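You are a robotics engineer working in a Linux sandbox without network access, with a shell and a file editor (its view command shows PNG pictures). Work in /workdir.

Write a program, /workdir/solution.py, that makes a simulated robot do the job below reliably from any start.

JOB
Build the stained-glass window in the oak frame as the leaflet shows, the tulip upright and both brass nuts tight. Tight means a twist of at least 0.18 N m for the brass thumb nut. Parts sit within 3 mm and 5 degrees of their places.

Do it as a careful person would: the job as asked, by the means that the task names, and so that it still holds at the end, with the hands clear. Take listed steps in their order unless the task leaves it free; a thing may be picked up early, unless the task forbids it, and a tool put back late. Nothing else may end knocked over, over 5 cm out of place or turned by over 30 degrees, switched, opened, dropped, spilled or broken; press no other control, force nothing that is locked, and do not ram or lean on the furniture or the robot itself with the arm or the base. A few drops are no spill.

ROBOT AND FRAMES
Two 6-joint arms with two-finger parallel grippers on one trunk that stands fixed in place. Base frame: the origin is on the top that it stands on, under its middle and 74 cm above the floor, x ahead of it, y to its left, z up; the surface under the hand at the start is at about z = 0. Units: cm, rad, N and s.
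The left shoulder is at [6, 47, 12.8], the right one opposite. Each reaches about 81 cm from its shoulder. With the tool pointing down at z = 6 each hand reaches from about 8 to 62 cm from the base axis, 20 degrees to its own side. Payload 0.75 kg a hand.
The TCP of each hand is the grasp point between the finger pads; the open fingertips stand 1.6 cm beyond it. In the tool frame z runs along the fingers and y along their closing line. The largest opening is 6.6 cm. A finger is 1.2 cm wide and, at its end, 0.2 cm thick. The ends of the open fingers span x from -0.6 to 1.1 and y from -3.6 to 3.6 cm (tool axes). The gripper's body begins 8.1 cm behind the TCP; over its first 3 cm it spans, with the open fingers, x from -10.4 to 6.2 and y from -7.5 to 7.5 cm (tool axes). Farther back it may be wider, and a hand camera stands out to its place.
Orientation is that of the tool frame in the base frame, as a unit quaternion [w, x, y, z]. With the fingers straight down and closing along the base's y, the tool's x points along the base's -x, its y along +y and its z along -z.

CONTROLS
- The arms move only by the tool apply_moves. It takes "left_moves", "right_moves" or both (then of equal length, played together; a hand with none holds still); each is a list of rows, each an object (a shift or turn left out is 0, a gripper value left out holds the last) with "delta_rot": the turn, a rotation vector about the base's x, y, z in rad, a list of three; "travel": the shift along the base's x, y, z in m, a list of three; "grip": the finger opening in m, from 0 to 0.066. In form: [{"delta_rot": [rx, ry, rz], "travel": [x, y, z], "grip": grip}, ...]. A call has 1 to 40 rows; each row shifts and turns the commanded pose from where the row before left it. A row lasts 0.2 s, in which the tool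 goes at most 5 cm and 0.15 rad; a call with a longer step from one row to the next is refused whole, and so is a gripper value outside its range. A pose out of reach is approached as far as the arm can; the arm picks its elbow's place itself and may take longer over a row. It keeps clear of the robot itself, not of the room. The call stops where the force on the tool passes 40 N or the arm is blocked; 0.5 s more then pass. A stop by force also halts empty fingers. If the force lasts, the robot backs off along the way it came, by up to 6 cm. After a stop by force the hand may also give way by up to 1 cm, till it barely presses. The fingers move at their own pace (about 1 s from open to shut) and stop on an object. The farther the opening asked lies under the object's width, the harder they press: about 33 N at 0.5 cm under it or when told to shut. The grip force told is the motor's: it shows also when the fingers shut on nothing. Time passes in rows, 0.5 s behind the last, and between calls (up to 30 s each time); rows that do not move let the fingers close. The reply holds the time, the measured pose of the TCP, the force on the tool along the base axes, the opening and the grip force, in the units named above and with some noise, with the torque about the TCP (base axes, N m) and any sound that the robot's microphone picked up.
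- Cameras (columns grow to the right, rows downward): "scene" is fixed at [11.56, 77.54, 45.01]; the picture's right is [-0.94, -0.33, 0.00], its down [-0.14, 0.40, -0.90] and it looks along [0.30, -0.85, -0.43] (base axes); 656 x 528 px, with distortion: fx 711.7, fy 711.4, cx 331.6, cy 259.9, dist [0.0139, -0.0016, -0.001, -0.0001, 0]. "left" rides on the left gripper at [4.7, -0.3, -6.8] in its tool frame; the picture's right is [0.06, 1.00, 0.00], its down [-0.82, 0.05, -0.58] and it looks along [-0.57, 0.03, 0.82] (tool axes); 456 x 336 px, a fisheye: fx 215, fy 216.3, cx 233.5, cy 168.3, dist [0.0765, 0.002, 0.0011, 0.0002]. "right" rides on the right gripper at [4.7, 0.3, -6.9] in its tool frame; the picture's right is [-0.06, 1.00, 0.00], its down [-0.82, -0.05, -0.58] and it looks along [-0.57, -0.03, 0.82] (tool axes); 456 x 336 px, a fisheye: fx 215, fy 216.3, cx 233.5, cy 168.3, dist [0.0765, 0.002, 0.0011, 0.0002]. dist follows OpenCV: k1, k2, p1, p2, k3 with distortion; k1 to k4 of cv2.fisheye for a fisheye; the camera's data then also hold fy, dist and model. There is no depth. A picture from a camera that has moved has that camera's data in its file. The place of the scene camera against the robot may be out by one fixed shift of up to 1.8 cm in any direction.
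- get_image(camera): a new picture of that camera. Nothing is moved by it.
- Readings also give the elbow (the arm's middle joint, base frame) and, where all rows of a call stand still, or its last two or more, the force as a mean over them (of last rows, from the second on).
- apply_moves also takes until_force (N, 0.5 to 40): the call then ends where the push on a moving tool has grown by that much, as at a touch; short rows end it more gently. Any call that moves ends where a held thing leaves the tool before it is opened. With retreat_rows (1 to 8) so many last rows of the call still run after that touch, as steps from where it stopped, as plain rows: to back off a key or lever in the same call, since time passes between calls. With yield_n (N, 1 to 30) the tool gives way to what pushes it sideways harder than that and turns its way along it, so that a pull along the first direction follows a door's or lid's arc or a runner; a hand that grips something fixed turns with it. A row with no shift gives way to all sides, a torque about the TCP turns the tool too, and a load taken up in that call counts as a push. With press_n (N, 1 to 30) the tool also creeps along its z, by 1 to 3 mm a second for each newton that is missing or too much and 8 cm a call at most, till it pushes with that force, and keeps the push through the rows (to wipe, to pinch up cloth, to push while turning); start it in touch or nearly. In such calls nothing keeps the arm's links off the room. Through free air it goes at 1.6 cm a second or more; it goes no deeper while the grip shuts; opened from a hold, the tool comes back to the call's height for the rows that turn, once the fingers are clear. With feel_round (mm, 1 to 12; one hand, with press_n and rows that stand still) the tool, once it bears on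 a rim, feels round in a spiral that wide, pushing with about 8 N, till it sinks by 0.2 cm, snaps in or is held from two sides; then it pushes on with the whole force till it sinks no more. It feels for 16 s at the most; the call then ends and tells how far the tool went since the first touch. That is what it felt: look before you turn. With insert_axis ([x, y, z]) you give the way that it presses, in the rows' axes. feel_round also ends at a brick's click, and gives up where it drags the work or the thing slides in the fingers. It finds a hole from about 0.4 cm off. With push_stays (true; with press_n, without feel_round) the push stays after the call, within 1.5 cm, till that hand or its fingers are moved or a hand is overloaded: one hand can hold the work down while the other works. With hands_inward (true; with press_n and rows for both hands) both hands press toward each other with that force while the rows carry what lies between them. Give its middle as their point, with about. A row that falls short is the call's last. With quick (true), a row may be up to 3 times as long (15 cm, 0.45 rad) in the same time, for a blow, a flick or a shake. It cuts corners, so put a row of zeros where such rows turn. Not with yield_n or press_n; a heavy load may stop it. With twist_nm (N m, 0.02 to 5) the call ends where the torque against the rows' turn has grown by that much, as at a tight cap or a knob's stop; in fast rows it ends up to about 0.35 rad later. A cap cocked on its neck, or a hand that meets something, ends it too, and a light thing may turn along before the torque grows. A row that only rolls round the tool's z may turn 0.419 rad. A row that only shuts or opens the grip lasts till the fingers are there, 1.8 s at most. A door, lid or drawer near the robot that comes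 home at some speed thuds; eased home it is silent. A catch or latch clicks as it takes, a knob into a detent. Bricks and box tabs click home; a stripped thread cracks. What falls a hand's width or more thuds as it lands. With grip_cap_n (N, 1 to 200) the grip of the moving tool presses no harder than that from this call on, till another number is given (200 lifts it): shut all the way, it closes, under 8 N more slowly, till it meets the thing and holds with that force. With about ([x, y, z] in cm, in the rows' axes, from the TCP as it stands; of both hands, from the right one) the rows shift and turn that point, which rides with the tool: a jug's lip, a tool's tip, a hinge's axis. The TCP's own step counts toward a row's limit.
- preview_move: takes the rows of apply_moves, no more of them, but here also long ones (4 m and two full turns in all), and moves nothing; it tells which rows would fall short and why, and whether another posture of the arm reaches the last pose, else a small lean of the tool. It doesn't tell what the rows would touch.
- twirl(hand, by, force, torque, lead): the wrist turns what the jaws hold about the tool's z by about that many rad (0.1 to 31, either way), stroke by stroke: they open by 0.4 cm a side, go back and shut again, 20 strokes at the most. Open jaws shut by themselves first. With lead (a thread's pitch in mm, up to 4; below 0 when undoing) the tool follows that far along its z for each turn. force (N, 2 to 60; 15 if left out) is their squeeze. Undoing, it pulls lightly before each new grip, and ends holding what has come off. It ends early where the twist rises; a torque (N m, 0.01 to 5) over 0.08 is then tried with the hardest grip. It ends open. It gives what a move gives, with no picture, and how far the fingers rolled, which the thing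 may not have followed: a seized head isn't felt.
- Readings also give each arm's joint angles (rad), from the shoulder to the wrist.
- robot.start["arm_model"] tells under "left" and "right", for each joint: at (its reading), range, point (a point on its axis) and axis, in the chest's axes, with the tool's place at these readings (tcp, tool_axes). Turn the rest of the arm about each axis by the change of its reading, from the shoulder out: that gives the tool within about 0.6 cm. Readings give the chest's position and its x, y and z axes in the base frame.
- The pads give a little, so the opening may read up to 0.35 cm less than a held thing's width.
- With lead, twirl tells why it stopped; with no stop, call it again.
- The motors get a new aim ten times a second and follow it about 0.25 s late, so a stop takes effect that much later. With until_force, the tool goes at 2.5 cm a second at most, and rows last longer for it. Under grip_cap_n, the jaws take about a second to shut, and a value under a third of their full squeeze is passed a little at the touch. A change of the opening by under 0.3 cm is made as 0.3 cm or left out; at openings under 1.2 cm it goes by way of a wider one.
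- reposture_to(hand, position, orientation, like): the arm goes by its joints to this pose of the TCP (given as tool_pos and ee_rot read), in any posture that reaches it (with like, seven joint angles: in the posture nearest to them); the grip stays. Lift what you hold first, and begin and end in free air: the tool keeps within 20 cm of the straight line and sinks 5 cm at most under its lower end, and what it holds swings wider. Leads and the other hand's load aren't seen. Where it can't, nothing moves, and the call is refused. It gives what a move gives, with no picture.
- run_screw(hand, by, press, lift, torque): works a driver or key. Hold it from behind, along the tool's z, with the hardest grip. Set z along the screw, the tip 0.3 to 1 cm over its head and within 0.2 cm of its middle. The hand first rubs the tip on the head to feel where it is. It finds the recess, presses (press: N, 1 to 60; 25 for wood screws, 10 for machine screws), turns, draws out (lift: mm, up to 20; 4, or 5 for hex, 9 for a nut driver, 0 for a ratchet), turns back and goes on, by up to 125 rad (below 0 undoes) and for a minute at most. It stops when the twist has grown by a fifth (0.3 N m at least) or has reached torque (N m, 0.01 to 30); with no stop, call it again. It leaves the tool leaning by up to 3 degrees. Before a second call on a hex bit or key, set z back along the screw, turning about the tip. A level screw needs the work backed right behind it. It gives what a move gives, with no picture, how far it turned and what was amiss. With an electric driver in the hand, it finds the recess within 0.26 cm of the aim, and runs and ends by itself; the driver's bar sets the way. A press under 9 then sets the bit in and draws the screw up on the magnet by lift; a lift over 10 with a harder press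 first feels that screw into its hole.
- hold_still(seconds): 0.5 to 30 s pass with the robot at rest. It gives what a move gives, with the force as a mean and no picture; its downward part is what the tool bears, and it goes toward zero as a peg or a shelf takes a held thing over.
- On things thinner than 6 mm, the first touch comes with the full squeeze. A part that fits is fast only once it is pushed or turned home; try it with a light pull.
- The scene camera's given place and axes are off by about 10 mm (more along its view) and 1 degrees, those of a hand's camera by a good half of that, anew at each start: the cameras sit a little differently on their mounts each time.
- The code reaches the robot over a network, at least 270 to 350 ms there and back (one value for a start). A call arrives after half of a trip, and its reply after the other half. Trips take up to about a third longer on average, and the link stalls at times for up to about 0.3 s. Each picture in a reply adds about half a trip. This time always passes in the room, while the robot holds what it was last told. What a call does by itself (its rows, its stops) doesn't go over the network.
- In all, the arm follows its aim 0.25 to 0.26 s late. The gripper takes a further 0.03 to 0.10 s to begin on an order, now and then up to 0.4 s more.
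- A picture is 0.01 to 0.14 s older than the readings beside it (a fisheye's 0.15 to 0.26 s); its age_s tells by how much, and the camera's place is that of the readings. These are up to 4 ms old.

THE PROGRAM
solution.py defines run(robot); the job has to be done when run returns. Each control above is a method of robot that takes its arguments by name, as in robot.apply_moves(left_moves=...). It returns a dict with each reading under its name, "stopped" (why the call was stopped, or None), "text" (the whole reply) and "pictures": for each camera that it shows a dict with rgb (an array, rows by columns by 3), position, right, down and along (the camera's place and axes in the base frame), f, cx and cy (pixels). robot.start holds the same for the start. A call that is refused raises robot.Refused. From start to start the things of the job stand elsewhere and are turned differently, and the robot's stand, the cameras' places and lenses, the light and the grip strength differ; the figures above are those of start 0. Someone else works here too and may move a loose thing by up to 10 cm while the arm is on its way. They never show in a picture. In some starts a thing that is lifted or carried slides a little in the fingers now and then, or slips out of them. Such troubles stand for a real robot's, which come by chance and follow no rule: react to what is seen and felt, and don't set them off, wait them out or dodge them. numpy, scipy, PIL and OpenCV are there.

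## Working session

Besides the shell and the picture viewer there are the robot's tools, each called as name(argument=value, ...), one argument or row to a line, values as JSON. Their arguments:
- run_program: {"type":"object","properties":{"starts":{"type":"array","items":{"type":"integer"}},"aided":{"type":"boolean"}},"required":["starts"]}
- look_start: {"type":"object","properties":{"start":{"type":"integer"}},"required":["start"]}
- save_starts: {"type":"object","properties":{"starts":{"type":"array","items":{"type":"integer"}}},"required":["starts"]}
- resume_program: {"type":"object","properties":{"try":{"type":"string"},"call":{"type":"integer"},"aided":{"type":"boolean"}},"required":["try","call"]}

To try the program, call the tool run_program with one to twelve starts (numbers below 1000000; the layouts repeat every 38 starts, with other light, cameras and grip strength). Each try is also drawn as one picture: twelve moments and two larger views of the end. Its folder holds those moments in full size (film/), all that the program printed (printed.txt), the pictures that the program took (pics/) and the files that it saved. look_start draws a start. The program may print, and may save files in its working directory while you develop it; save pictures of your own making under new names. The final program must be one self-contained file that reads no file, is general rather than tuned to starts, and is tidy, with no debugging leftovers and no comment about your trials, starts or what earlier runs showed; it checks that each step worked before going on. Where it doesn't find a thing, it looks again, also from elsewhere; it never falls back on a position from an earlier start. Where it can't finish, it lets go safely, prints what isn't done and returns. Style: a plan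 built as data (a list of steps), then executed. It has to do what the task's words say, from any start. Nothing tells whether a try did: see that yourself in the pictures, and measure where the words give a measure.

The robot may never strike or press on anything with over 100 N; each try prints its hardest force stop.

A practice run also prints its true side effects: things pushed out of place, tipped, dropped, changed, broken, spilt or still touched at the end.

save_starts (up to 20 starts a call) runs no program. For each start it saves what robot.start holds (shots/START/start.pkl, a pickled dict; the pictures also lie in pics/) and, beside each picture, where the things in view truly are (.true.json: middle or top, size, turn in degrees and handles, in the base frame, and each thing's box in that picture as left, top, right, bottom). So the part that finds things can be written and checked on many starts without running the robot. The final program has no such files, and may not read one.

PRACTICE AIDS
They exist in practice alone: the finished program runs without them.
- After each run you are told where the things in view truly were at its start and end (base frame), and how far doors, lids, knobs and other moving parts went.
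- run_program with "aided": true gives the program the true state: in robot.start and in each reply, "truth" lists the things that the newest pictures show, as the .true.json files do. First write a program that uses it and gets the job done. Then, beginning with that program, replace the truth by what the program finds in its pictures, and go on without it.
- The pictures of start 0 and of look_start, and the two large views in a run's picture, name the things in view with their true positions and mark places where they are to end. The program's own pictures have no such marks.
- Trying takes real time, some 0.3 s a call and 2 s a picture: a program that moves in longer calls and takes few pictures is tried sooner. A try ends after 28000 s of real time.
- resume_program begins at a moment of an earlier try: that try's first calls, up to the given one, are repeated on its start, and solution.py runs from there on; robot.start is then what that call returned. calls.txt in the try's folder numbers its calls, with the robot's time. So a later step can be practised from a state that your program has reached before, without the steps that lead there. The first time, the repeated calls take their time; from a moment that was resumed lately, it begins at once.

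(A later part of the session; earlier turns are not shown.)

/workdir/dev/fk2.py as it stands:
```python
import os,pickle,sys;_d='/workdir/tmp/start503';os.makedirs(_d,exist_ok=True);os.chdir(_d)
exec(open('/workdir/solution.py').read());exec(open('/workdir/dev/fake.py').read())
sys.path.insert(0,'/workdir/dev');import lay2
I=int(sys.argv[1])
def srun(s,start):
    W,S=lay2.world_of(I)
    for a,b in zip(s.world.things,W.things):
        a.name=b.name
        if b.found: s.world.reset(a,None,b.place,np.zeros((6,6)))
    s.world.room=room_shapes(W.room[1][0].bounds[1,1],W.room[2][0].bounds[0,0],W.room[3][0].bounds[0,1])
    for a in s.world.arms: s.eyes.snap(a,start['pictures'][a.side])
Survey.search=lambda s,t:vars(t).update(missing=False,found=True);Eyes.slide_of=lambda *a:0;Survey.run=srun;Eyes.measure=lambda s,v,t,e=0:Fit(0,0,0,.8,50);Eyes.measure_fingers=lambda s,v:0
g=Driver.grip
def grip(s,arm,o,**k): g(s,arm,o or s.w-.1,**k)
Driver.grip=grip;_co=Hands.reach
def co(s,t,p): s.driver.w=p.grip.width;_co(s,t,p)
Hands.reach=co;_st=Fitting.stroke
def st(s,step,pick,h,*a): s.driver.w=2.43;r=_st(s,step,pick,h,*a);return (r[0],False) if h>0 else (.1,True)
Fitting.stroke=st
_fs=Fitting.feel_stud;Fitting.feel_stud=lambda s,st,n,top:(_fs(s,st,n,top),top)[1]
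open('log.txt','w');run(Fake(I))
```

View /workdir/runs/025_start626/film.png

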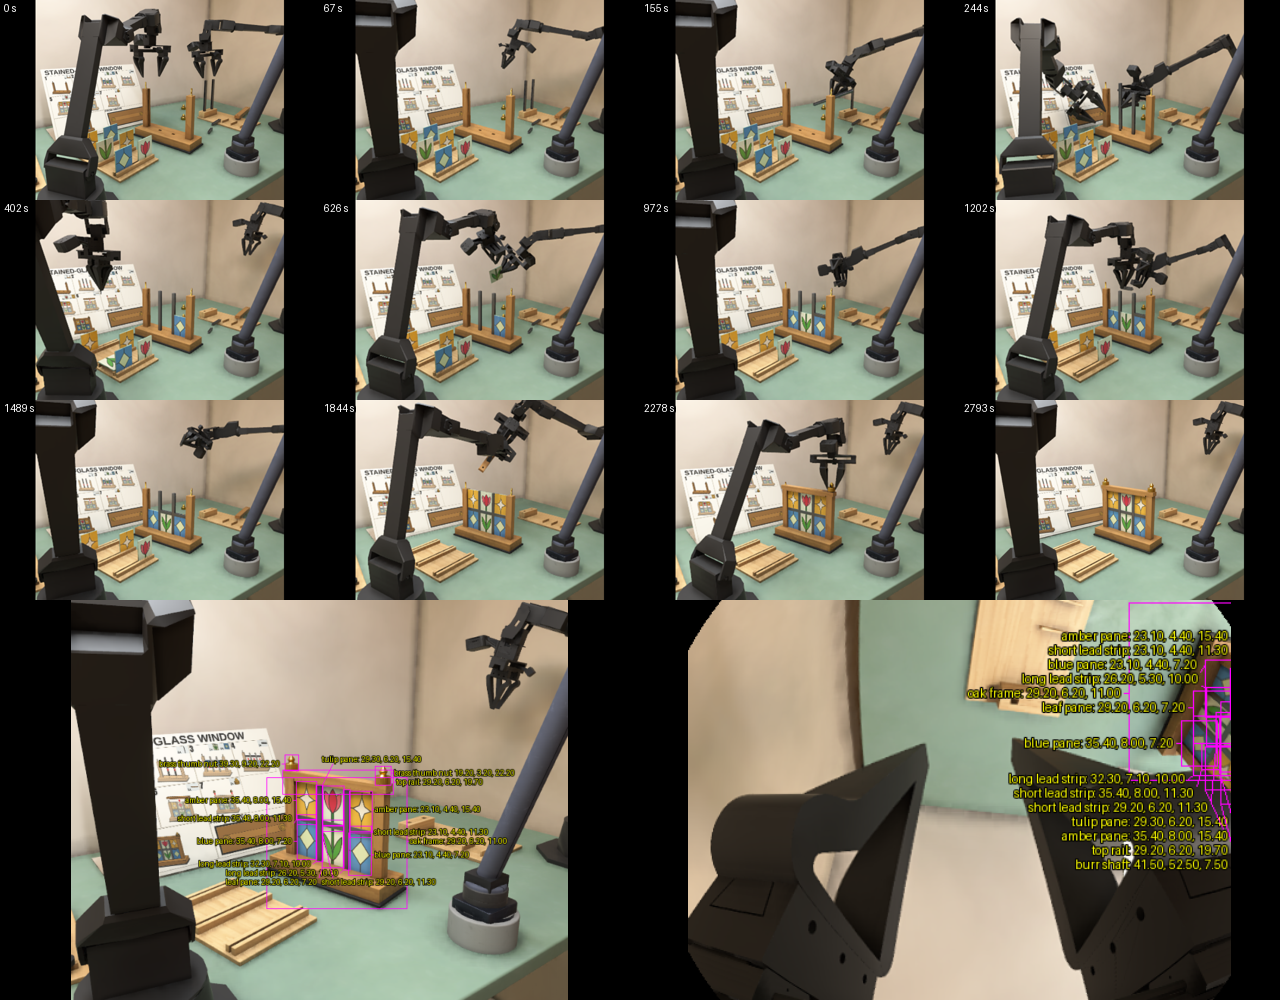

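```bash
cd /workdir && head -3 dev/h_7.py | cut -c1-400 && wc -l src/*.py && ls runs | tail -30
```

```text
CAP=2800;DROPS={609:[1],616:[0],618:[1],623:[8],624:[9],625:[10],626:[3],503:[1,5]}
plain_run=run
def wrap(o,name,before=None,after=None):
    98 src/10_geometry.py
   193 src/20_shapes.py
   100 src/25_arm.py
   315 src/30_vision.py
   105 src/35_kinds.py
   173 src/40_world.py
   119 src/45_clear.py
   133 src/50_motion.py
   383 src/55_eyes.py
   156 src/57_survey.py
   254 src/60_plan.py
   502 src/70_work.py
    82 src/80_shift.py
   132 src/90_run.py
  2745 total
023_start559
023_start562
023_start564
023_start566
023_start567
023_start568
024_start609
024_start616
024_start618
024_start623
024_start624
024_start625
024_start626
024_start628
024_start631
024_start632
024_start633
024_start645
025_start609
025_start616
025_start618
025_start623
025_start624
025_start625
025_start626
025_start628
025_start631
025_start632
025_start633
025_start645
```

```bash
cd /workdir && rm -f tmp/start503/ck_*.pkl; timeout 550 python3 dev/fk2.py 3 2>&1 | tail -30
```

```text
done 2 t=2526 cpu=242 ['1@45:the long strip has slipped out of the fingers', '2@126:the blue pane is not seen in its place', '2@176:the blue pane is not seen in its place', '2@246:the blue pane is not seen in its place', '2@319:the blue pane is not seen in its place', '2@391:the blue pane is not seen in its place', '2@464:the blue pane is not seen in its place', '2@536:the blue pane is not seen in its place', '2@608:the blue pane is not seen in its place', '2@680:the blue pane is not seen in its place', '2@753:the blue pane is not seen in its place', '2@825:the blue pane is not seen in its place']
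```

```bash
cd /workdir && cat dev/fk2.py && cat dev/fk.py && cat dev/h_7.py
```

```text
import os,pickle,sys;_d='/workdir/tmp/start503';os.makedirs(_d,exist_ok=True);os.chdir(_d)
exec(open('/workdir/solution.py').read());exec(open('/workdir/dev/fake.py').read())
sys.path.insert(0,'/workdir/dev');import lay2
I=int(sys.argv[1])
def srun(s,start):
    W,S=lay2.world_of(I)
    for a,b in zip(s.world.things,W.things):
        a.name=b.name
        if b.found: s.world.reset(a,None,b.place,np.zeros((6,6)))
    s.world.room=room_shapes(W.room[1][0].bounds[1,1],W.room[2][0].bounds[0,0],W.room[3][0].bounds[0,1])
    for a in s.world.arms: s.eyes.snap(a,start['pictures'][a.side])
Survey.search=lambda s,t:vars(t).update(missing=False,found=True);Eyes.slide_of=lambda *a:0;Survey.run=srun;Eyes.measure=lambda s,v,t,e=0:Fit(0,0,0,.8,50);Eyes.measure_fingers=lambda s,v:0
g=Driver.grip
def grip(s,arm,o,**k): g(s,arm,o or s.w-.1,**k)
Driver.grip=grip;_co=Hands.reach
def co(s,t,p): s.driver.w=p.grip.width;_co(s,t,p)
Hands.reach=co;_st=Fitting.stroke
def st(s,step,pick,h,*a): s.driver.w=2.43;r=_st(s,step,pick,h,*a);return (r[0],False) if h>0 else (.1,True)
Fitting.stroke=st
_fs=Fitting.feel_stud;Fitting.feel_stud=lambda s,st,n,top:(_fs(s,st,n,top),top)[1]
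open('log.txt','w');run(Fake(I))
import os,pickle,sys;_d='/workdir/tmp/fk'+sys.argv[1];os.makedirs(_d,exist_ok=True);os.chdir(_d)
exec(open('/workdir/solution.py').read());exec(open('/workdir/dev/fake.py').read())
sys.path.insert(0,'/workdir/dev');import lay2
I=int(sys.argv[1])
def srun(s,start):
    W,S=lay2.world_of(I)
    for a,b in zip(s.world.things,W.things):
        a.name=b.name
        if b.found: s.world.reset(a,None,b.place,np.zeros((6,6)))
    s.world.room=room_shapes(W.room[1][0].bounds[1,1],W.room[2][0].bounds[0,0],W.room[3][0].bounds[0,1])
    for a in s.world.arms: s.eyes.snap(a,start['pictures'][a.side])
Survey.search=lambda s,t:vars(t).update(missing=False,found=True);Eyes.slide_of=lambda *a:0;Survey.run=srun;Eyes.measure=lambda s,v,t,e=0:Fit(0,0,0,.8,50);Eyes.measure_fingers=lambda s,v:0
g=Driver.grip
def grip(s,arm,o,**k): g(s,arm,o or s.w-.1,**k)
Driver.grip=grip;_co=Hands.reach
def co(s,t,p): s.driver.w=p.grip.width;_co(s,t,p)
Hands.reach=co;_st=Fitting.stroke
def st(s,step,pick,h,*a): s.driver.w=2.43;r=_st(s,step,pick,h,*a);return (r[0],False) if h>0 else (.1,True)
Fitting.stroke=st
_fs=Fitting.feel_stud;Fitting.feel_stud=lambda s,st,n,top:(_fs(s,st,n,top),top)[1]
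open('log.txt','w');run(Fake(I))
CAP=2800;DROPS={609:[1],616:[0],618:[1],623:[8],624:[9],625:[10],626:[3],503:[1,5]}
plain_run=run
def wrap(o,name,before=None,after=None):
    f=getattr(o,name)
    def g(*a,**k):
        if before: before(*a)
        r=f(*a,**k)
        if after: after(r,*a)
        return r
    setattr(o,name,g)
def run(robot):
    robot=Recorder(robot)
    if robot.start.get('time',9)==0: B=Builder(robot);S=Spy(B);k0=None
    else: B,S,k0=resume(robot);k0=k0[0] if isinstance(k0,tuple) else k0
    D,H,F,E,W=B.driver,B.hands,B.fitting,B.eyes,B.world;cur={};N=lambda:robot.n+getattr(B,'n0',0);seen=[];troubles=[];lean=lambda a:round(np.arccos(-a.world()[2,2])/DEG)
    def truths(v,*a):
        for t in robot.pic.get('truth') or []:
            c=np.array(t['centre']);same=[o for o in seen if o['name']==t['name']]
            held=[a.load for a in W.arms if a.load and norm(a.load.middle()-c)<4 and a.load.name.split()[0] in t['name']]
            if held: log('    held-err',N(),held[0].middle()-c,'tilt',t['tilt'],round(np.arccos(min(1,abs(held[0].world()[2,2])))/DEG));continue
            if t['name']=='oak frame' and B.frame.found: cur['fe']=B.frame.world()[:2,3]-c[:2]
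            if not any(norm(c-o['centre'])<.25 and abs(o['tilt']-t['tilt'])<3 and abs(o['yaw']-t['yaw'])<2 for o in same):
                if S.on and 'nut' not in t['name'] or S.on and c[2]<20: log('    TRUTH',N(),t['name'],c,t['yaw'],t['tilt'])
                seen.append(t)
    wrap(E,'snap',after=truths)
    def moved(r,arm,*a):
        if 'sp' in cur and arm.load: m=F.miss(*cur['sp']);log('    at',N(),m[:,0].mean(),m[:,1],'z',m[:,2],'F',force(B,arm))
    wrap(D,'follow',after=moved)
    wrap(H,'reach',lambda t,p:log('  reach',N(),t.name,t.middle(),p.arm.side,'w',p.grip.width,'open',p.opening,'cost',p.cost,'askew',twist_of(invert(p.grip.tool)@p.tool)[3:]/DEG,'misses',len(t.failed_picks)))
    wrap(H,'shut_on',after=lambda r,t,p:log('  shut',N(),p.arm.opening,'lean',lean(p.arm),twist_of(p.arm.grip.tool@t.place)*[1,1,1,57,57,57]))
    wrap(H,'check_hold',after=lambda r,a:log('  hold',N(),a.opening,twist_of(a.load.place@a.grip.tool)*[1,1,1,57,57,57]))
    wrap(H,'hand_over',lambda *a:log(' HANDOVER',N()));wrap(H,'put_down',lambda *a:log(' PUTDOWN',N(),a[1][:3,3]))
    wrap(B.survey,'search',lambda t:log(' SEARCH',N(),t.name,t.middle()),lambda r,t:log(' found',N(),t.middle(),t.world()[2,:3]))
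    wrap(F,'insert',lambda s,p:(cur.pop('sp',0),dump(B,(cur['k'],'held'))))
    wrap(F,'bring_over',after=lambda r,s,p:(log(' over',N(),'release',r,'lean',lean(p.parent),'frame-err',cur.get('fe')),cur.update(sp=(s,p))))
    wrap(E,'go_to_see',after=lambda r,a,p,*x:S.on and log('  see',N(),a.side,r,norm(a.camera.world()[:3,3]-np.mean(p,0)),unit(a.camera.world()[:3,3]-np.mean(p,0))@B.frame.world()[:3,:3]))
    wrap(F,'next_aim',after=lambda r,s,p,t:log('   aim',len(t),r))
    wrap(E,'slide_of',after=lambda r,*a:r and log('   SLIDE',r))
    def timeout(*a):
        if robot.last['time']>globals().get('CAP',3000): raise TimeoutError
    wrap(E,'snap',timeout)
    wrap(F,'feel_stud',after=lambda r,*a:log('  stud',r))
    wrap(F,'locate',lambda *a:cur.pop('sp',0),lambda r,s,p,h:log(' located',N(),twist_of(invert(s.place)@p.place)*[1,1,1,57,57,57]))
    wrap(E,'try_out',after=lambda r,t,par,pl,*a:S.on and log('   try',t.name[:5],pl[:3,3],'%.2f'%r[0]))
    wrap(F,'screw',lambda *a:dump(B,(cur['k'],'screw')))
    wrap(F,'stroke',after=lambda r,s,p,h,*a:log('  stroke',N(),p.arm.side,'lean',lean(p.arm),'h',h,'turned',r[0]/DEG,r[1],'asked',a[0]/DEG,cur.get('w'),[(t['foot_top_z'][0],t['yaw']) for t in robot.pic.get('truth') or [] if 'nut' in t['name'] and t['centre'][2]>20]))
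    wrap(D,'grip',lambda a,o:cur.update(w=[] if o==0 else cur.get('w',[])+[a.opening,(D.stop or '')[40:70]]),lambda r,a,o:o==0 and cur.update(w=[a.opening,robot.last.get(a.side+'_grip_force')]))
    wrap(B.shifter,'drag',lambda p,e:log(' DRAG',N(),B.frame.world()[:2,3],p.tool[:3,3],e[:2,3]),lambda r,*a:log(' dragged',N(),B.frame.world()[:2,3],B.frame.world()[:2,0]))
    import re;NUMBER=int((re.findall(r'start(\d+)',os.getcwd()) or [0])[0]);todo=set();dropped=[];rng=np.random.default_rng(NUMBER);tr=D.travel;fo=D.follow
    log('NUMBER',NUMBER,os.getcwd())
    def travel(arm,goal):
        if arm.load and cur['k'] in todo:
            def follow(arm,joints,**o):
                D.follow=fo;todo.discard(cur['k']);fo(arm,joints[:max(2,int(len(joints)*rng.uniform(0.05,.6)))]);dropped.append(arm.load)
                log('DROP',N(),arm.load.name,arm.load.middle());D.play(arm,[{'grip':min(arm.opening+1.5,6.6)/100},{},{},{}]);D.play(arm,[{'grip':0},{}]);return False
            D.follow=follow
        try: tr(arm,goal)
        finally: D.follow=fo
    D.travel=travel
    at=B.attempt
    def attempt(step):
        try: at(step)
        except Trouble as e: cur.pop('sp',0);log('TROUBLE',N(),e);troubles.append(f'{cur["k"]}@{N()}:{e}');dump(B,(cur['k'],'trouble'));raise
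    B.attempt=attempt
    global print
    pr,print=print,lambda *a:None
    k=k0 or 0;cur['k']=-1
    try:
        if k0 is None: B.survey.run(robot.start);log('survey',[t.name for t in W.things if not t.known()])
        S.on=True
        todo.update(DROPS.get(NUMBER,()) if k0 is None else ())
        for k in range(k0 or 0,LAST if 'LAST' in globals() else 14):
            cur['k']=k;log('STEP',k,PLAN[k].part);dump(B,k);B.carry_out(PLAN[k])
        k+=1
    except Trouble as e: log('GIVE UP',e)
    except TimeoutError: log('TIMEOUT');troubles.insert(0,'TIMEOUT')
    except Exception:
        import traceback;log(traceback.format_exc());troubles.append('CRASH '+traceback.format_exc()[-45:])
    B.clear_hands();S.flush();log('END',k,troubles);pr('done',k,'t=%.0f cpu=%.0f'%(robot.last['time'],time.process_time()),[t[:50] for t in troubles[:12]])
```

```bash
cd /workdir && cat src/70_work.py
```

```text
# ---------------------------------------------------------------- taking and passing things

STRIP_WIDTHS = 0.9, 1.2


def across_strip(thing, grip):
    return thing.kind in (SHORT, LONG) and grip.width in STRIP_WIDTHS


def between_fingers(thing):
    """Whether a held thing, as it is thought to sit, reaches in between the pads."""
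    pads = itertools.product((-0.1, 0.35, 0.8), np.linspace(-0.5, 0.5, 15) * thing.parent.opening, (0.0, 0.5, 1.0, 1.45))
    return thing.kind.shape.distance(carry(invert(thing.place), np.array(list(pads)))).min() < 0.1


class Mistaken(Trouble):
    """A thing is where it was thought to be, but rests otherwise."""


class Hands:
    """Takes things, passes them from hand to hand and lets them go."""

    def __init__(self, world, driver, eyes):
        self.world, self.driver, self.eyes = world, driver, eyes

    def in_hand(self, thing, *sigmas):
        """A covariance for a held thing from deviations in the tool's axes."""
        to_thing = adjoint(invert(thing.place) @ shift(*PAD))
        return to_thing @ spread(*sigmas) @ to_thing.T

    def sighted(self, view, thing):
        """Looks whether a thing, and the stand that it rests in, are where they were."""
        ease, stand = min(len(thing.failed_picks), 3), thing.parent
        enough = 0.35 - 0.05 * ease if thing.kind is PANE else 0.42 - 0.02 * ease
        if isinstance(stand, Arm):
            return self.eyes.measure(view, thing).quality > enough - 0.15
        if stand is None:
            to_thing = adjoint(invert(pose(thing.place[:3, :3], thing.place[:3, 3] - thing.middle())))
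            doubts = [to_thing @ spread(size, size, size / 4, size, size, 6 * size) @ to_thing.T for size in (0.1, 0.7)]
            return self.eyes.follow(view, thing, doubts, enough).quality > enough
        if self.eyes.follow(view, stand, (STAYED, NUDGED)).quality > 0.6:
            enough -= 0.15
        return self.eyes.measure(view, thing).quality > enough

    def require_same_side(self, view, strip):
        """Tells from near by whether a loose short strip lies flat or on edge, and makes sure that this was known."""
        before, on_edge = self.world.save(), abs(strip.world()[2, 2]) > 0.7
        quality, state = self.eyes.suppose_there(strip, [view])
        self.world.restore(state)
        if quality > 0.4 and on_edge != (abs(strip.world()[2, 2]) > 0.7):
            raise Mistaken(f'the {strip.name} rests on another side')
        self.world.restore(before)

    def reach(self, thing, pick):
        """Brings the open fingers round a thing, looking at it on the way."""
        arm = pick.arm
        self.driver.grip(arm, pick.opening)
        self.driver.travel(arm, arm.joints_for(thing.world() @ pick.tool @ shift(z=-STAND_OFF)))
        for back in (STAND_OFF, 2.6):
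            self.driver.glide(arm, thing.world() @ pick.tool @ shift(z=-back))
            view = self.eyes.snap(arm)
            self.eyes.measure_fingers(view)
            if back == STAND_OFF and thing.kind is SHORT and thing.parent is None and len(thing.failed_picks) % 3 != 2:
                self.require_same_side(view, thing)
            if not self.sighted(view, thing):
                self.world.blanks += [thing.middle()] * (thing.parent is None)
                raise Trouble(f'the {thing.name} is not seen where it was')
        deeper = 0.12 * min(len(thing.failed_picks), 2) * (thing.parent is None)
        for _ in range(3):
            target = shift(z=-deeper) @ thing.world() @ pick.tool
            if not self.driver.glide(arm, target, 0.8) or norm(target[:3, 3] - arm.world()[:3, 3]) < 0.18:
                break
        if norm(target[:3, 3] - arm.world()[:3, 3]) > 0.6:
            raise Trouble(f'the fingers do not get round the {thing.name}')

    def shut_on(self, thing, pick):
        """Shuts the fingers; their gap tells whether they hold the thing."""
        arm, grip, stand = pick.arm, pick.grip, thing.parent
        self.driver.grip(arm, 0.0)
        least, most = STRIP_WIDTHS if across_strip(thing, grip) else (grip.width, grip.width)
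        if not max(least - max(0.45, least / 5), EMPTY) < arm.opening < most + 0.25:
            raise Trouble(f'the fingers missed the {thing.name}')
        off = twist_of(invert(pick.tool) @ invert(thing.world()) @ arm.world()) * (1, 0, 1, 0, 1, 0)
        arm.load, arm.grip = thing, grip
        thing.home = (stand, thing.place) if stand and stand.kind else None
        self.world.reset(thing, arm, invert(grip.tool @ twisted(off)), np.zeros((6, 6)))
        self.world.loosen(thing, self.in_hand(thing, 0.12, 0.03, 0.12, 1.0, 2.0, 1.0))
        if stand and stand.kind:
            self.world.loosen(stand, spread(0.3, 0.3, 0, 0, 0, 1.5))

    def grasp(self, thing, pick):
        """Takes hold of a thing; if that fails, the hand opens and draws back."""
        try:
            self.reach(thing, pick)
            self.shut_on(thing, pick)
        except Trouble as trouble:
            thing.failed_picks += (thing.world() @ pick.tool,)
            thing.missing = not isinstance(thing.parent, Arm) and not isinstance(trouble, Mistaken)
            self.driver.grip(pick.arm, pick.opening)
            self.back_off(pick.arm)
            raise

    def take(self, thing, pick):
        """Takes a thing and lifts it free; if it does not come, the hand lets it be."""
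        arm, stand = pick.arm, thing.parent
        self.driver.park(arm.other)
        clear = thing.middle()[2] + lift_for(thing)
        self.grasp(thing, pick)
        for _ in range(3):
            self.driver.glide(arm, shift(z=clear - thing.middle()[2]) @ arm.world())
            self.check_hold(arm)
            if thing.middle()[2] > clear - 0.8:
                return
        if thing.middle()[2] < clear - 1.6:
            self.driver.relax(arm)
            self.let_go(arm, stand)
            thing.failed_picks, thing.missing = thing.failed_picks + (arm.world(),), True
            self.back_off(arm)
            raise Trouble(f'the {thing.name} does not come free')

    def feel_strip(self, arm):
        """A strip is wider than it is thick, so the fingers' gap tells which way round it is held."""
        thing, grip, width = arm.load, arm.grip, STRIP_WIDTHS[int(arm.opening > 0.95)]
        if across_strip(thing, grip) and width != grip.width:
            middle = thing.kind.shape.middle
            quarter = shift(*middle) @ turn(X if thing.kind is SHORT else Z, np.pi / 2) @ shift(*-middle)
            seating = grip.seating if thing.kind is LONG else 0 if width < 1 else NEVER
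            arm.grip = Grip(quarter @ grip.tool, width, grip.cost, seating)
            self.world.relabel(thing, invert(quarter))

    def check_hold(self, arm):
        """Looks where the held thing now sits in the fingers, and gives that view."""
        self.feel_strip(arm)
        view = self.eyes.snap(arm)
        self.see_held(view, arm.load)
        return view

    def see_held(self, view, thing):
        """Follows a held thing that may have slid in the fingers, and tells whether the view shows it well."""
        doubts = [self.in_hand(thing, move, 0, move, tilt, swing, tilt)
                  for move, tilt, swing in ((0.04, 0.2, 0.6), (0.35, 0.5, 7.0), (0.9, 0.5, 15.0))]
        if thing.kind is PANE and thing.parent.grip.width < 1:
            return view.arm is not thing.parent and self.see_motif(view, thing, doubts)
        before = self.world.save()
        for count in (3, 2, 1):
            seen = self.eyes.follow(view, thing, doubts[:count])
            if count == 1 or between_fingers(thing):
                break
            self.world.restore(before)
        slide = self.eyes.slide_of(view, thing) if thing.kind is LONG and seen.quality > 0.45 else 0.0
        if slide:
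            before, thing.place = self.world.save(), thing.place @ shift(z=slide)
            self.world.loosen(thing, spread(0, 0, 0.25, 0, 0, 0))
            slid = self.eyes.measure(view, thing)
            if slid.quality < seen.quality - 0.01 or (slid.quality - 0.4) * slid.amount < (seen.quality - 0.4) * seen.amount + 0.5:
                self.world.restore(before)
        return seen.quality > 0.45 and seen.amount > 6

    def see_motif(self, view, pane, doubts):
        """Finds a held pane by its motif, and then fits its edges as far as the motif bears that out."""
        stayed, _ = self.eyes.face([view], pane, pane.world(), 0.4).find(pane.name, np.array([-4, 0, 4]) * DEG)
        likeness, place = self.eyes.face([view], pane, pane.world(), 4.0).find(pane.name, np.arange(-60, 61, 5) * DEG)
        if likeness > max(stayed + 0.07, LIKE):
            pane.place = invert(pane.parent.world()) @ place
            self.world.loosen(pane, doubts[1] / 2)
        before = self.world.save()
        for count in (2, 1):
            self.eyes.follow(view, pane, doubts[:count], 0.3 if likeness > LIKE else 0.45)
            fitted, _ = self.eyes.face([view], pane, pane.world(), 0.4).find(pane.name)
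            if fitted > likeness - 0.1:
                return fitted > LIKE
            self.world.restore(before)
        return False

    def require_unmoved(self, thing, place):
        """Makes sure that a held thing still sits in the fingers about as it did."""
        slid = twist_of(shift(*-PAD) @ thing.place @ invert(place) @ shift(*PAD))
        if norm(slid[:3]) > 0.7 or norm(slid[3:]) > 8 * DEG:
            raise Trouble(f'the {thing.name} has slid in the fingers')

    def inspect(self, pane):
        """Looks at a held pane with the other hand's camera, for its own sees it only edge on."""
        arm, place, views = pane.parent, pane.place, []
        points = carry(pane.world(), PANE.shape.middle + 0.6 * (PANE.shape.corners - PANE.shape.middle))
        for _ in range(2):
            self.eyes.go_to_see(arm.other, points, (16, 32), (-20, 85), lambda backs: -25 * np.abs(backs @ pane.world()[:3, 1]),
                                self.world.shapes([pane]), views)
            views.append(self.eyes.snap(arm.other))
            if self.see_held(views[-1], pane):
                break
        self.require_unmoved(pane, place)

    def held_grip(self, arm):
        return arm.grip._replace(tool=invert(arm.load.place))

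    def let_go(self, arm, parent, room=0.8):
        thing, arm.load = arm.load, None
        self.world.attach(thing, parent)
        self.driver.grip(arm, opening_for(arm.grip, room))

    def back_off(self, arm, distance=STAND_OFF):
        """Draws the hand away, the clearest way between straight back and straight up."""
        tool, obstacles = arm.world(), self.world.obstacles(arm)
        ways = [unit(share * Z - (1 - share) * tool[:3, 2] + 0.01 * X) for share in (0, 0.25, 0.5, 0.75, 1)]
        paths = [straight(arm, tool, shift(*way * distance) @ tool) for way in ways]
        marks = []
        for joints in paths:
            gaps = clearance(arm, joints[1:], obstacles, cap=1.0)
            marks.append(gaps.min() + gaps.mean() + 20 * min(joint_room(arm.side, joints).min(), 0))
        self.driver.follow(arm, paced(arm.side, within_limits(arm.side, paths[np.argmax(marks)]), 1.5, 0.09))

    def hand_over(self, thing, pick, meeting):
        giver, taker = pick.arm.other, pick.arm
        self.driver.park(taker)
        self.driver.travel(giver, meeting)
        place = thing.place
        self.check_hold(giver)
        self.require_unmoved(thing, place)
        if thing.kind is PANE and giver.grip.width < 1:
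            self.inspect(thing)
        self.grasp(thing, pick)
        giver.load = None
        self.driver.grip(giver, opening_for(giver.grip, 1.0))
        self.driver.glide(giver, giver.world() @ shift(z=-STAND_OFF))
        self.check_hold(taker)

    def put_down(self, arm, place):
        thing = arm.load
        self.driver.park(arm.other)
        self.driver.travel(arm, arm.joints_for(shift(z=STAND_OFF) @ place @ invert(thing.place)))
        self.check_hold(arm)
        for height in np.array([0.8, -0.15]) + tip_lift(place @ invert(thing.place)):
            self.driver.glide(arm, shift(z=height) @ place @ invert(thing.place), 0.7)
        self.let_go(arm, None, 1.0)
        self.world.reset(thing, None, place, spread(0.3, 0.3, 0.2, 3, 3, 3))
        self.back_off(arm)


# ---------------------------------------------------------------- fitting the parts

LOOKS, PECKS_A_LOOK = 6, 4
FREE_PUSH, TOUCH_PUSH = 7.0, 7.5
AIMS = 0.03 * (np.indices((27, 27)).reshape(2, -1).T - 13)
CANTED = spread(0.15, 0.15, 0.25, 6, 5, 3)
PITCH, NUT_START, NUT_FLATS = 0.1, 0.6, 2.33
RUN_DOWN_TWIST, TIGHT_TWIST = 0.22, 0.33


class Fitting:
    """Brings a held part into its place in the frame."""

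    def __init__(self, world, driver, eyes, planner, hands, frame):
        self.world, self.driver, self.eyes, self.planner, self.hands = world, driver, eyes, planner, hands
        self.frame, self.turns = frame, 0.0

    def seat(self, step):
        height, place = step.place[2, 3], self.frame.world() @ step.place
        if step.action == 'stand':
            return Seat(place, BASE_TOP - height, 0)
        if step.part == SHORT.name:
            return Seat(place, POST_TOP + 0.6 - height, 7)
        if step.action == 'slide':
            return Seat(place, POST_TOP - height, 11 if height == BASE_TOP else 4)
        return Seat(place, STUD_TOP - height, 0)

    def built(self):
        return [thing for thing in self.world.things if thing.built]

    def see_frame(self, views):
        """Fits the frame and what stands in it to these views."""
        fits = []
        for view in views:
            fits.append(self.eyes.follow(view, self.frame, (STAYED, NUDGED)))
            for thing in self.built():
                if thing.kind in (LONG, RAIL):
                    self.eyes.measure(view, thing)
        fits = [seen for seen in fits if seen.amount > 25]
        if fits and max(seen.quality for seen in fits) < 0.35:
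            self.frame.missing = True
            raise Trouble('the frame is not seen where it was')

    def watch(self, part):
        """Looks at the held part and the frame with both cameras; gives the other's view and whether it shows the part."""
        own, other = self.hands.check_hold(part.parent), self.eyes.snap(part.parent.other)
        self.see_frame([own, other])
        return other, self.hands.see_held(other, part)

    def goal(self, step, part, height, aside=(0, 0)):
        """The tool's pose that holds the part so high over its place."""
        return self.frame.world() @ shift(*aside, height) @ step.place @ invert(part.place)

    def miss(self, step, part, joints=None):
        """Where the part's two lower ends are against their places, in the frame's axes; now or at those readings."""
        ends = np.array([(x, 0, 0) for x in part.kind.shape.bounds[:, 0] * (part.kind is not NUT)])
        place = part.world() if joints is None else part.parent.tool_at(joints) @ part.place
        return carry(invert(self.frame.world() @ step.place) @ place, ends) - ends

    def height(self, step, part):
        return self.miss(step, part)[:, 2].mean()

    def bring_over(self, step, part):
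        """Takes the part over its place, and gives the height at which it is to be let go."""
        arm, seat = part.parent, self.seat(step)
        cost, place, release = self.planner.placings(part, seat, arm, [self.hands.held_grip(arm)])[0]
        if not np.isfinite(cost):
            raise Trouble(f'the {part.name} cannot be seated as it is held')
        self.world.relabel(part, invert(invert(seat.place) @ place))
        self.driver.park(arm.other)
        self.driver.travel(arm, arm.joints_for(self.goal(step, part, seat.entry + HOVER)))
        return release

    def observe(self, step, part, release, earlier):
        """Takes the other camera to where it sees the part enter, otherwise than in the earlier views."""
        arm, seat = part.parent, self.seat(step)
        ends = part.kind.shape.bounds[:, 0] * (0.9 if part.kind is not NUT else 0)
        spots = [(x, 0, 0.3) for x in ends] + [(0, 0, 5.5)] * (part.kind is PANE)
        points = carry(shift(z=seat.entry) @ seat.place, np.array(spots))
        own = unit(arm.camera.world()[:3, 3] - points.mean(0))
        keep_off = [shape for height in (seat.entry, (seat.entry + release) / 2, release)
                    for shape in arm.shapes(arm.joints_for(self.goal(step, part, height)))]
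        face_on = 20 if step.action == 'slide' else 8 * (step.action != 'stand' and not earlier)
        self.driver.grip(arm.other, WIDEST)
        self.eyes.go_to_see(
            arm.other, points, (14, 38), (10, 65), lambda backs: 8 * (backs @ own) ** 2 - face_on * (backs @ seat.place[:3, 1]) ** 2,
            self.world.shapes([part]), earlier[-2:], keep_off)

    def hover(self, step, part, height, aim):
        for _ in range(4):
            self.driver.settle(part.parent, self.goal(step, part, height, aim), -Z)
            if np.abs(self.miss(step, part)[:, :2] - aim).max() < 0.07 or part.parent.push > FREE_PUSH + TOUCH_PUSH:
                break

    def press(self, step, part, level, aim):
        """Lowers the part slowly toward a level, and gives the height that it reaches."""
        arm = part.parent
        way = straight(arm, arm.world(), self.goal(step, part, level, aim))
        self.driver.follow(arm, paced(arm.side, way, 0.5, 0.03), touching=True)
        return self.height(step, part)

    def feel_stud(self, step, nut, top):
        """Touches the stud's top with the nut's rim, and gives the height at which that happens."""
        aside = 0.75 * (invert(self.frame.world()) @ nut.parent.world())[:2, 1]
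        self.hover(step, nut, top + 0.5, aside)
        touch = self.press(step, nut, top - 0.55, aside)
        self.driver.glide(nut.parent, self.goal(step, nut, top + 0.8, aside), 0.8)
        return np.clip(touch, top - 0.3, top + 0.3)

    def next_aim(self, step, part, touches):
        """Where the mouth most likely is, given the readings at which the part did not go in, each with its weight."""
        odds = np.exp(-0.5 * (norm(AIMS) / 0.15) ** 2)
        for joints, weight in touches:
            odds *= 1 - weight * np.exp(-0.5 * (norm(AIMS - self.miss(step, part, joints)[:, :2].mean(0)) / 0.07) ** 2)
        return AIMS[(np.exp(-0.5 * (norm(AIMS - AIMS[:, None]) / 0.06) ** 2) @ odds).argmax()]

    def goes_in(self, step, part, mouth, aim, touch):
        """Lowers the part into the mouth. Tells whether it sank without a touch, and is then seen to be inside."""
        levels = mouth - np.array([0.55] if part.kind is NUT else [0.65, 1.2]) - 0.3 * (part.kind is SHORT)
        if not all(self.press(step, part, level, aim) < level + 0.24 and part.parent.push < touch for level in levels):
            return False
        held = part.place
        self.watch(part)
        self.hands.require_unmoved(part, held)
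        miss = self.miss(step, part)
        return miss[:, 2].mean() < levels[-1] + 0.6 and miss[:, 2].max() < mouth - 0.2 and np.abs(miss.mean(0)[:2]).max() < 0.55

    def enter(self, step, part, release):
        """Pecks with the part at its guides' mouth until it goes in, and looks anew after every few pecks."""
        arm, held, views, touches = part.parent, part.place, [], []
        for look in range(LOOKS):
            mouth = self.seat(step).entry
            self.observe(step, part, release, views)
            view, seen = self.watch(part)
            views.append(view)
            self.hands.require_unmoved(part, held)
            if not seen and look < LOOKS / 2:
                continue
            self.driver.settle(arm, self.goal(step, part, mouth + 0.6), -Z)
            touch = min(arm.push, FREE_PUSH) + TOUCH_PUSH
            self.watch(part)
            if part.kind is NUT:
                mouth = self.feel_stud(step, part, mouth)
            for _ in range(PECKS_A_LOOK):
                aim = self.next_aim(step, part, touches)
                self.hover(step, part, mouth + 0.35, aim)
                over = arm.joints
                if arm.push > touch:
                    mouth += 0.4
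                elif self.goes_in(step, part, mouth, aim, touch):
                    return aim
                else:
                    touches += [(over, 0.7), (arm.joints, 0.35)]
                self.driver.glide(arm, self.goal(step, part, mouth + 0.8, aim), 0.8)
        raise Trouble(f'the {part.name} does not go in')

    def lower(self, step, part, height, aim):
        """Lowers the part in its guides a little at a time; if the hand is held up near the end, that will do."""
        top, seat, held = self.height(step, part), self.seat(step), part.place
        for level in np.linspace(top, height, int((top - height) / 2.0) + 2)[1:] if top > height else ():
            self.driver.glide(part.parent, self.goal(step, part, level, aim), 0.8)
            if self.height(step, part) > max(seat.drop, 1.2, level + 0.45):
                raise Trouble(f'the {part.name} jams')
            if self.height(step, part) > level + 0.45:
                self.driver.relax(part.parent)
                break
        if part.kind is SHORT:
            self.hands.check_hold(part.parent)
            self.hands.require_unmoved(part, held)

    def insert(self, step, part):
        """Brings the part into its guides, lowers it as far as the hand can, lets it go and looks where it is."""
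        arm, release = part.parent, self.bring_over(step, part)
        try:
            aim = self.enter(step, part, release)
            if part.kind is not NUT:
                self.lower(step, part, max(release, 0.35), aim)
        except Trouble:
            with contextlib.suppress(Trouble):
                if arm.load:
                    self.driver.glide(arm, shift(z=self.seat(step).entry + HOVER - self.height(step, part)) @ arm.world())
            if arm.load:
                raise
        top, self.turns = self.height(step, part), 0.0
        if arm.load:
            self.hands.let_go(arm, self.frame)
        self.world.loosen(self.frame, spread(0.05, 0.05, 0, 0, 0, 0.2))
        self.hands.back_off(arm)
        self.locate(step, part, [NUT_START] if part.kind is NUT else np.arange(0, max(top, 0) + 0.7, 0.6))

    def locate(self, step, part, heights):
        """Looks at which of these heights over its place the part has come to rest; it is expected at the first."""
        doubt = spread(0.03, 0.03, 0.03, 0.05, 0.05, 1.5) if part.kind is LONG else spread(
            0.08, 0.08, 0.2, 6 if part.kind is SHORT else 1, 1, 1)
        self.world.reset(part, self.frame, shift(z=heights[0]) @ step.place, doubt)
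        points = carry(part.world(), part.kind.shape.middle + 0.7 * (part.kind.shape.corners[::3] - part.kind.shape.middle))
        across, views, fresh = self.frame.world()[:3, 1], [], [self.eyes.snap(arm) for arm in self.world.arms]
        places = [shift(z=height) @ step.place for height in heights]
        for attempt in range(4):
            self.see_frame(fresh)
            views += fresh
            trials = [self.eyes.try_out(part, self.frame, place, doubt, views) for place in places]
            if attempt > 1 and part.kind is SHORT:
                trials += [self.eyes.try_out(part, self.frame, shift(z=0.8) @ place @ turn(Y, tilt * DEG), CANTED, views)
                           for place in places for tilt in (-30, -15, 15, 30)]
            marks = np.array([quality for quality, _ in trials]) - 0.1 * (np.arange(len(trials)) > 0)
            if marks.argmax() == 0 and marks[0] > 0.5 - 0.05 * attempt or marks.max() > 0.4 and attempt > 1:
                self.world.restore(trials[marks.argmax()][1])
                if marks.argmax() > 0:
                    raise Trouble(f'the {part.name} has stuck above its place')
                return
            view = attempt < 3 and self.eyes.view_of(points, (15, 34), (5, 55), lambda backs: -12 * (backs @ across) ** 2,
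                                                     self.world.shapes([part]), views[2:])
            fresh = [view] if view else []
        self.world.lose(part)
        raise Trouble(f'the {part.name} is not seen in its place')

    def stroke(self, step, pick, height, angle, twist):
        """Shuts the fingers on the nut and turns it clockwise. Gives how far, and whether it came to that twist."""
        arm = pick.arm

        def swing(first, last, level, **options):
            seat = self.frame.world() @ shift(z=level) @ step.place
            tools = np.array([seat @ turn(Z, -heading) @ pick.tool for heading in np.linspace(first, last, 20)])
            return self.driver.follow(arm, paced(arm.side, arm.joints_for(tools), 1.5, 0.13), **options)

        def heading():
            offset = invert(self.frame.world() @ step.place) @ arm.world() @ invert(pick.tool)
            return (np.pi / 2 - np.arctan2(offset[1, 0], offset[0, 0])) % (2 * np.pi) - np.pi / 2

        swing(heading(), 0.0, height)
        self.driver.grip(arm, 0.0)
        gripped = abs(arm.opening - NUT_FLATS) < 0.35
        if gripped:
            swing(0.0, angle, max(height - PITCH * angle / (2 * np.pi), 0), touching=True, twist_nm=twist)
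        turned, stop = heading(), self.driver.stop or ''
        self.driver.grip(arm, pick.opening)
        if not gripped:
            raise Trouble('the fingers missed the nut')
        return turned, 'torque' in stop

    def screw(self, step, nut):
        """Runs a nut down its stud, counting the turns, and tightens it until it stops stroke after stroke."""
        pick, angle = self.planner.stroke(nut, self.seat(step))
        arm, stops = pick.arm, []
        self.driver.park(arm.other)
        try:
            self.hands.reach(nut, pick)
            while sum(stops[-5:]) < (3 if self.turns > 0.8 * NUT_START / PITCH else 5):
                if self.turns > NUT_START / PITCH + 3 or len(stops) > 100:
                    self.turns = 0.7 * NUT_START / PITCH
                    raise Trouble('the nut does not get tight')
                turned, stopped = self.stroke(step, pick, max(NUT_START - PITCH * self.turns, 0), angle,
                                              TIGHT_TWIST if any(stops[-1:]) else RUN_DOWN_TWIST)
                stops.append(stopped)
                self.turns += turned / (2 * np.pi)
                nut.place = shift(z=max(NUT_START - PITCH * self.turns, 0)) @ step.place
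                if len(stops) % 3 == 2:
                    self.see_frame([self.eyes.snap(arm)])
        finally:
            self.hands.back_off(arm)
        self.locate(step, nut, [0.0, NUT_START + 0.1])
```

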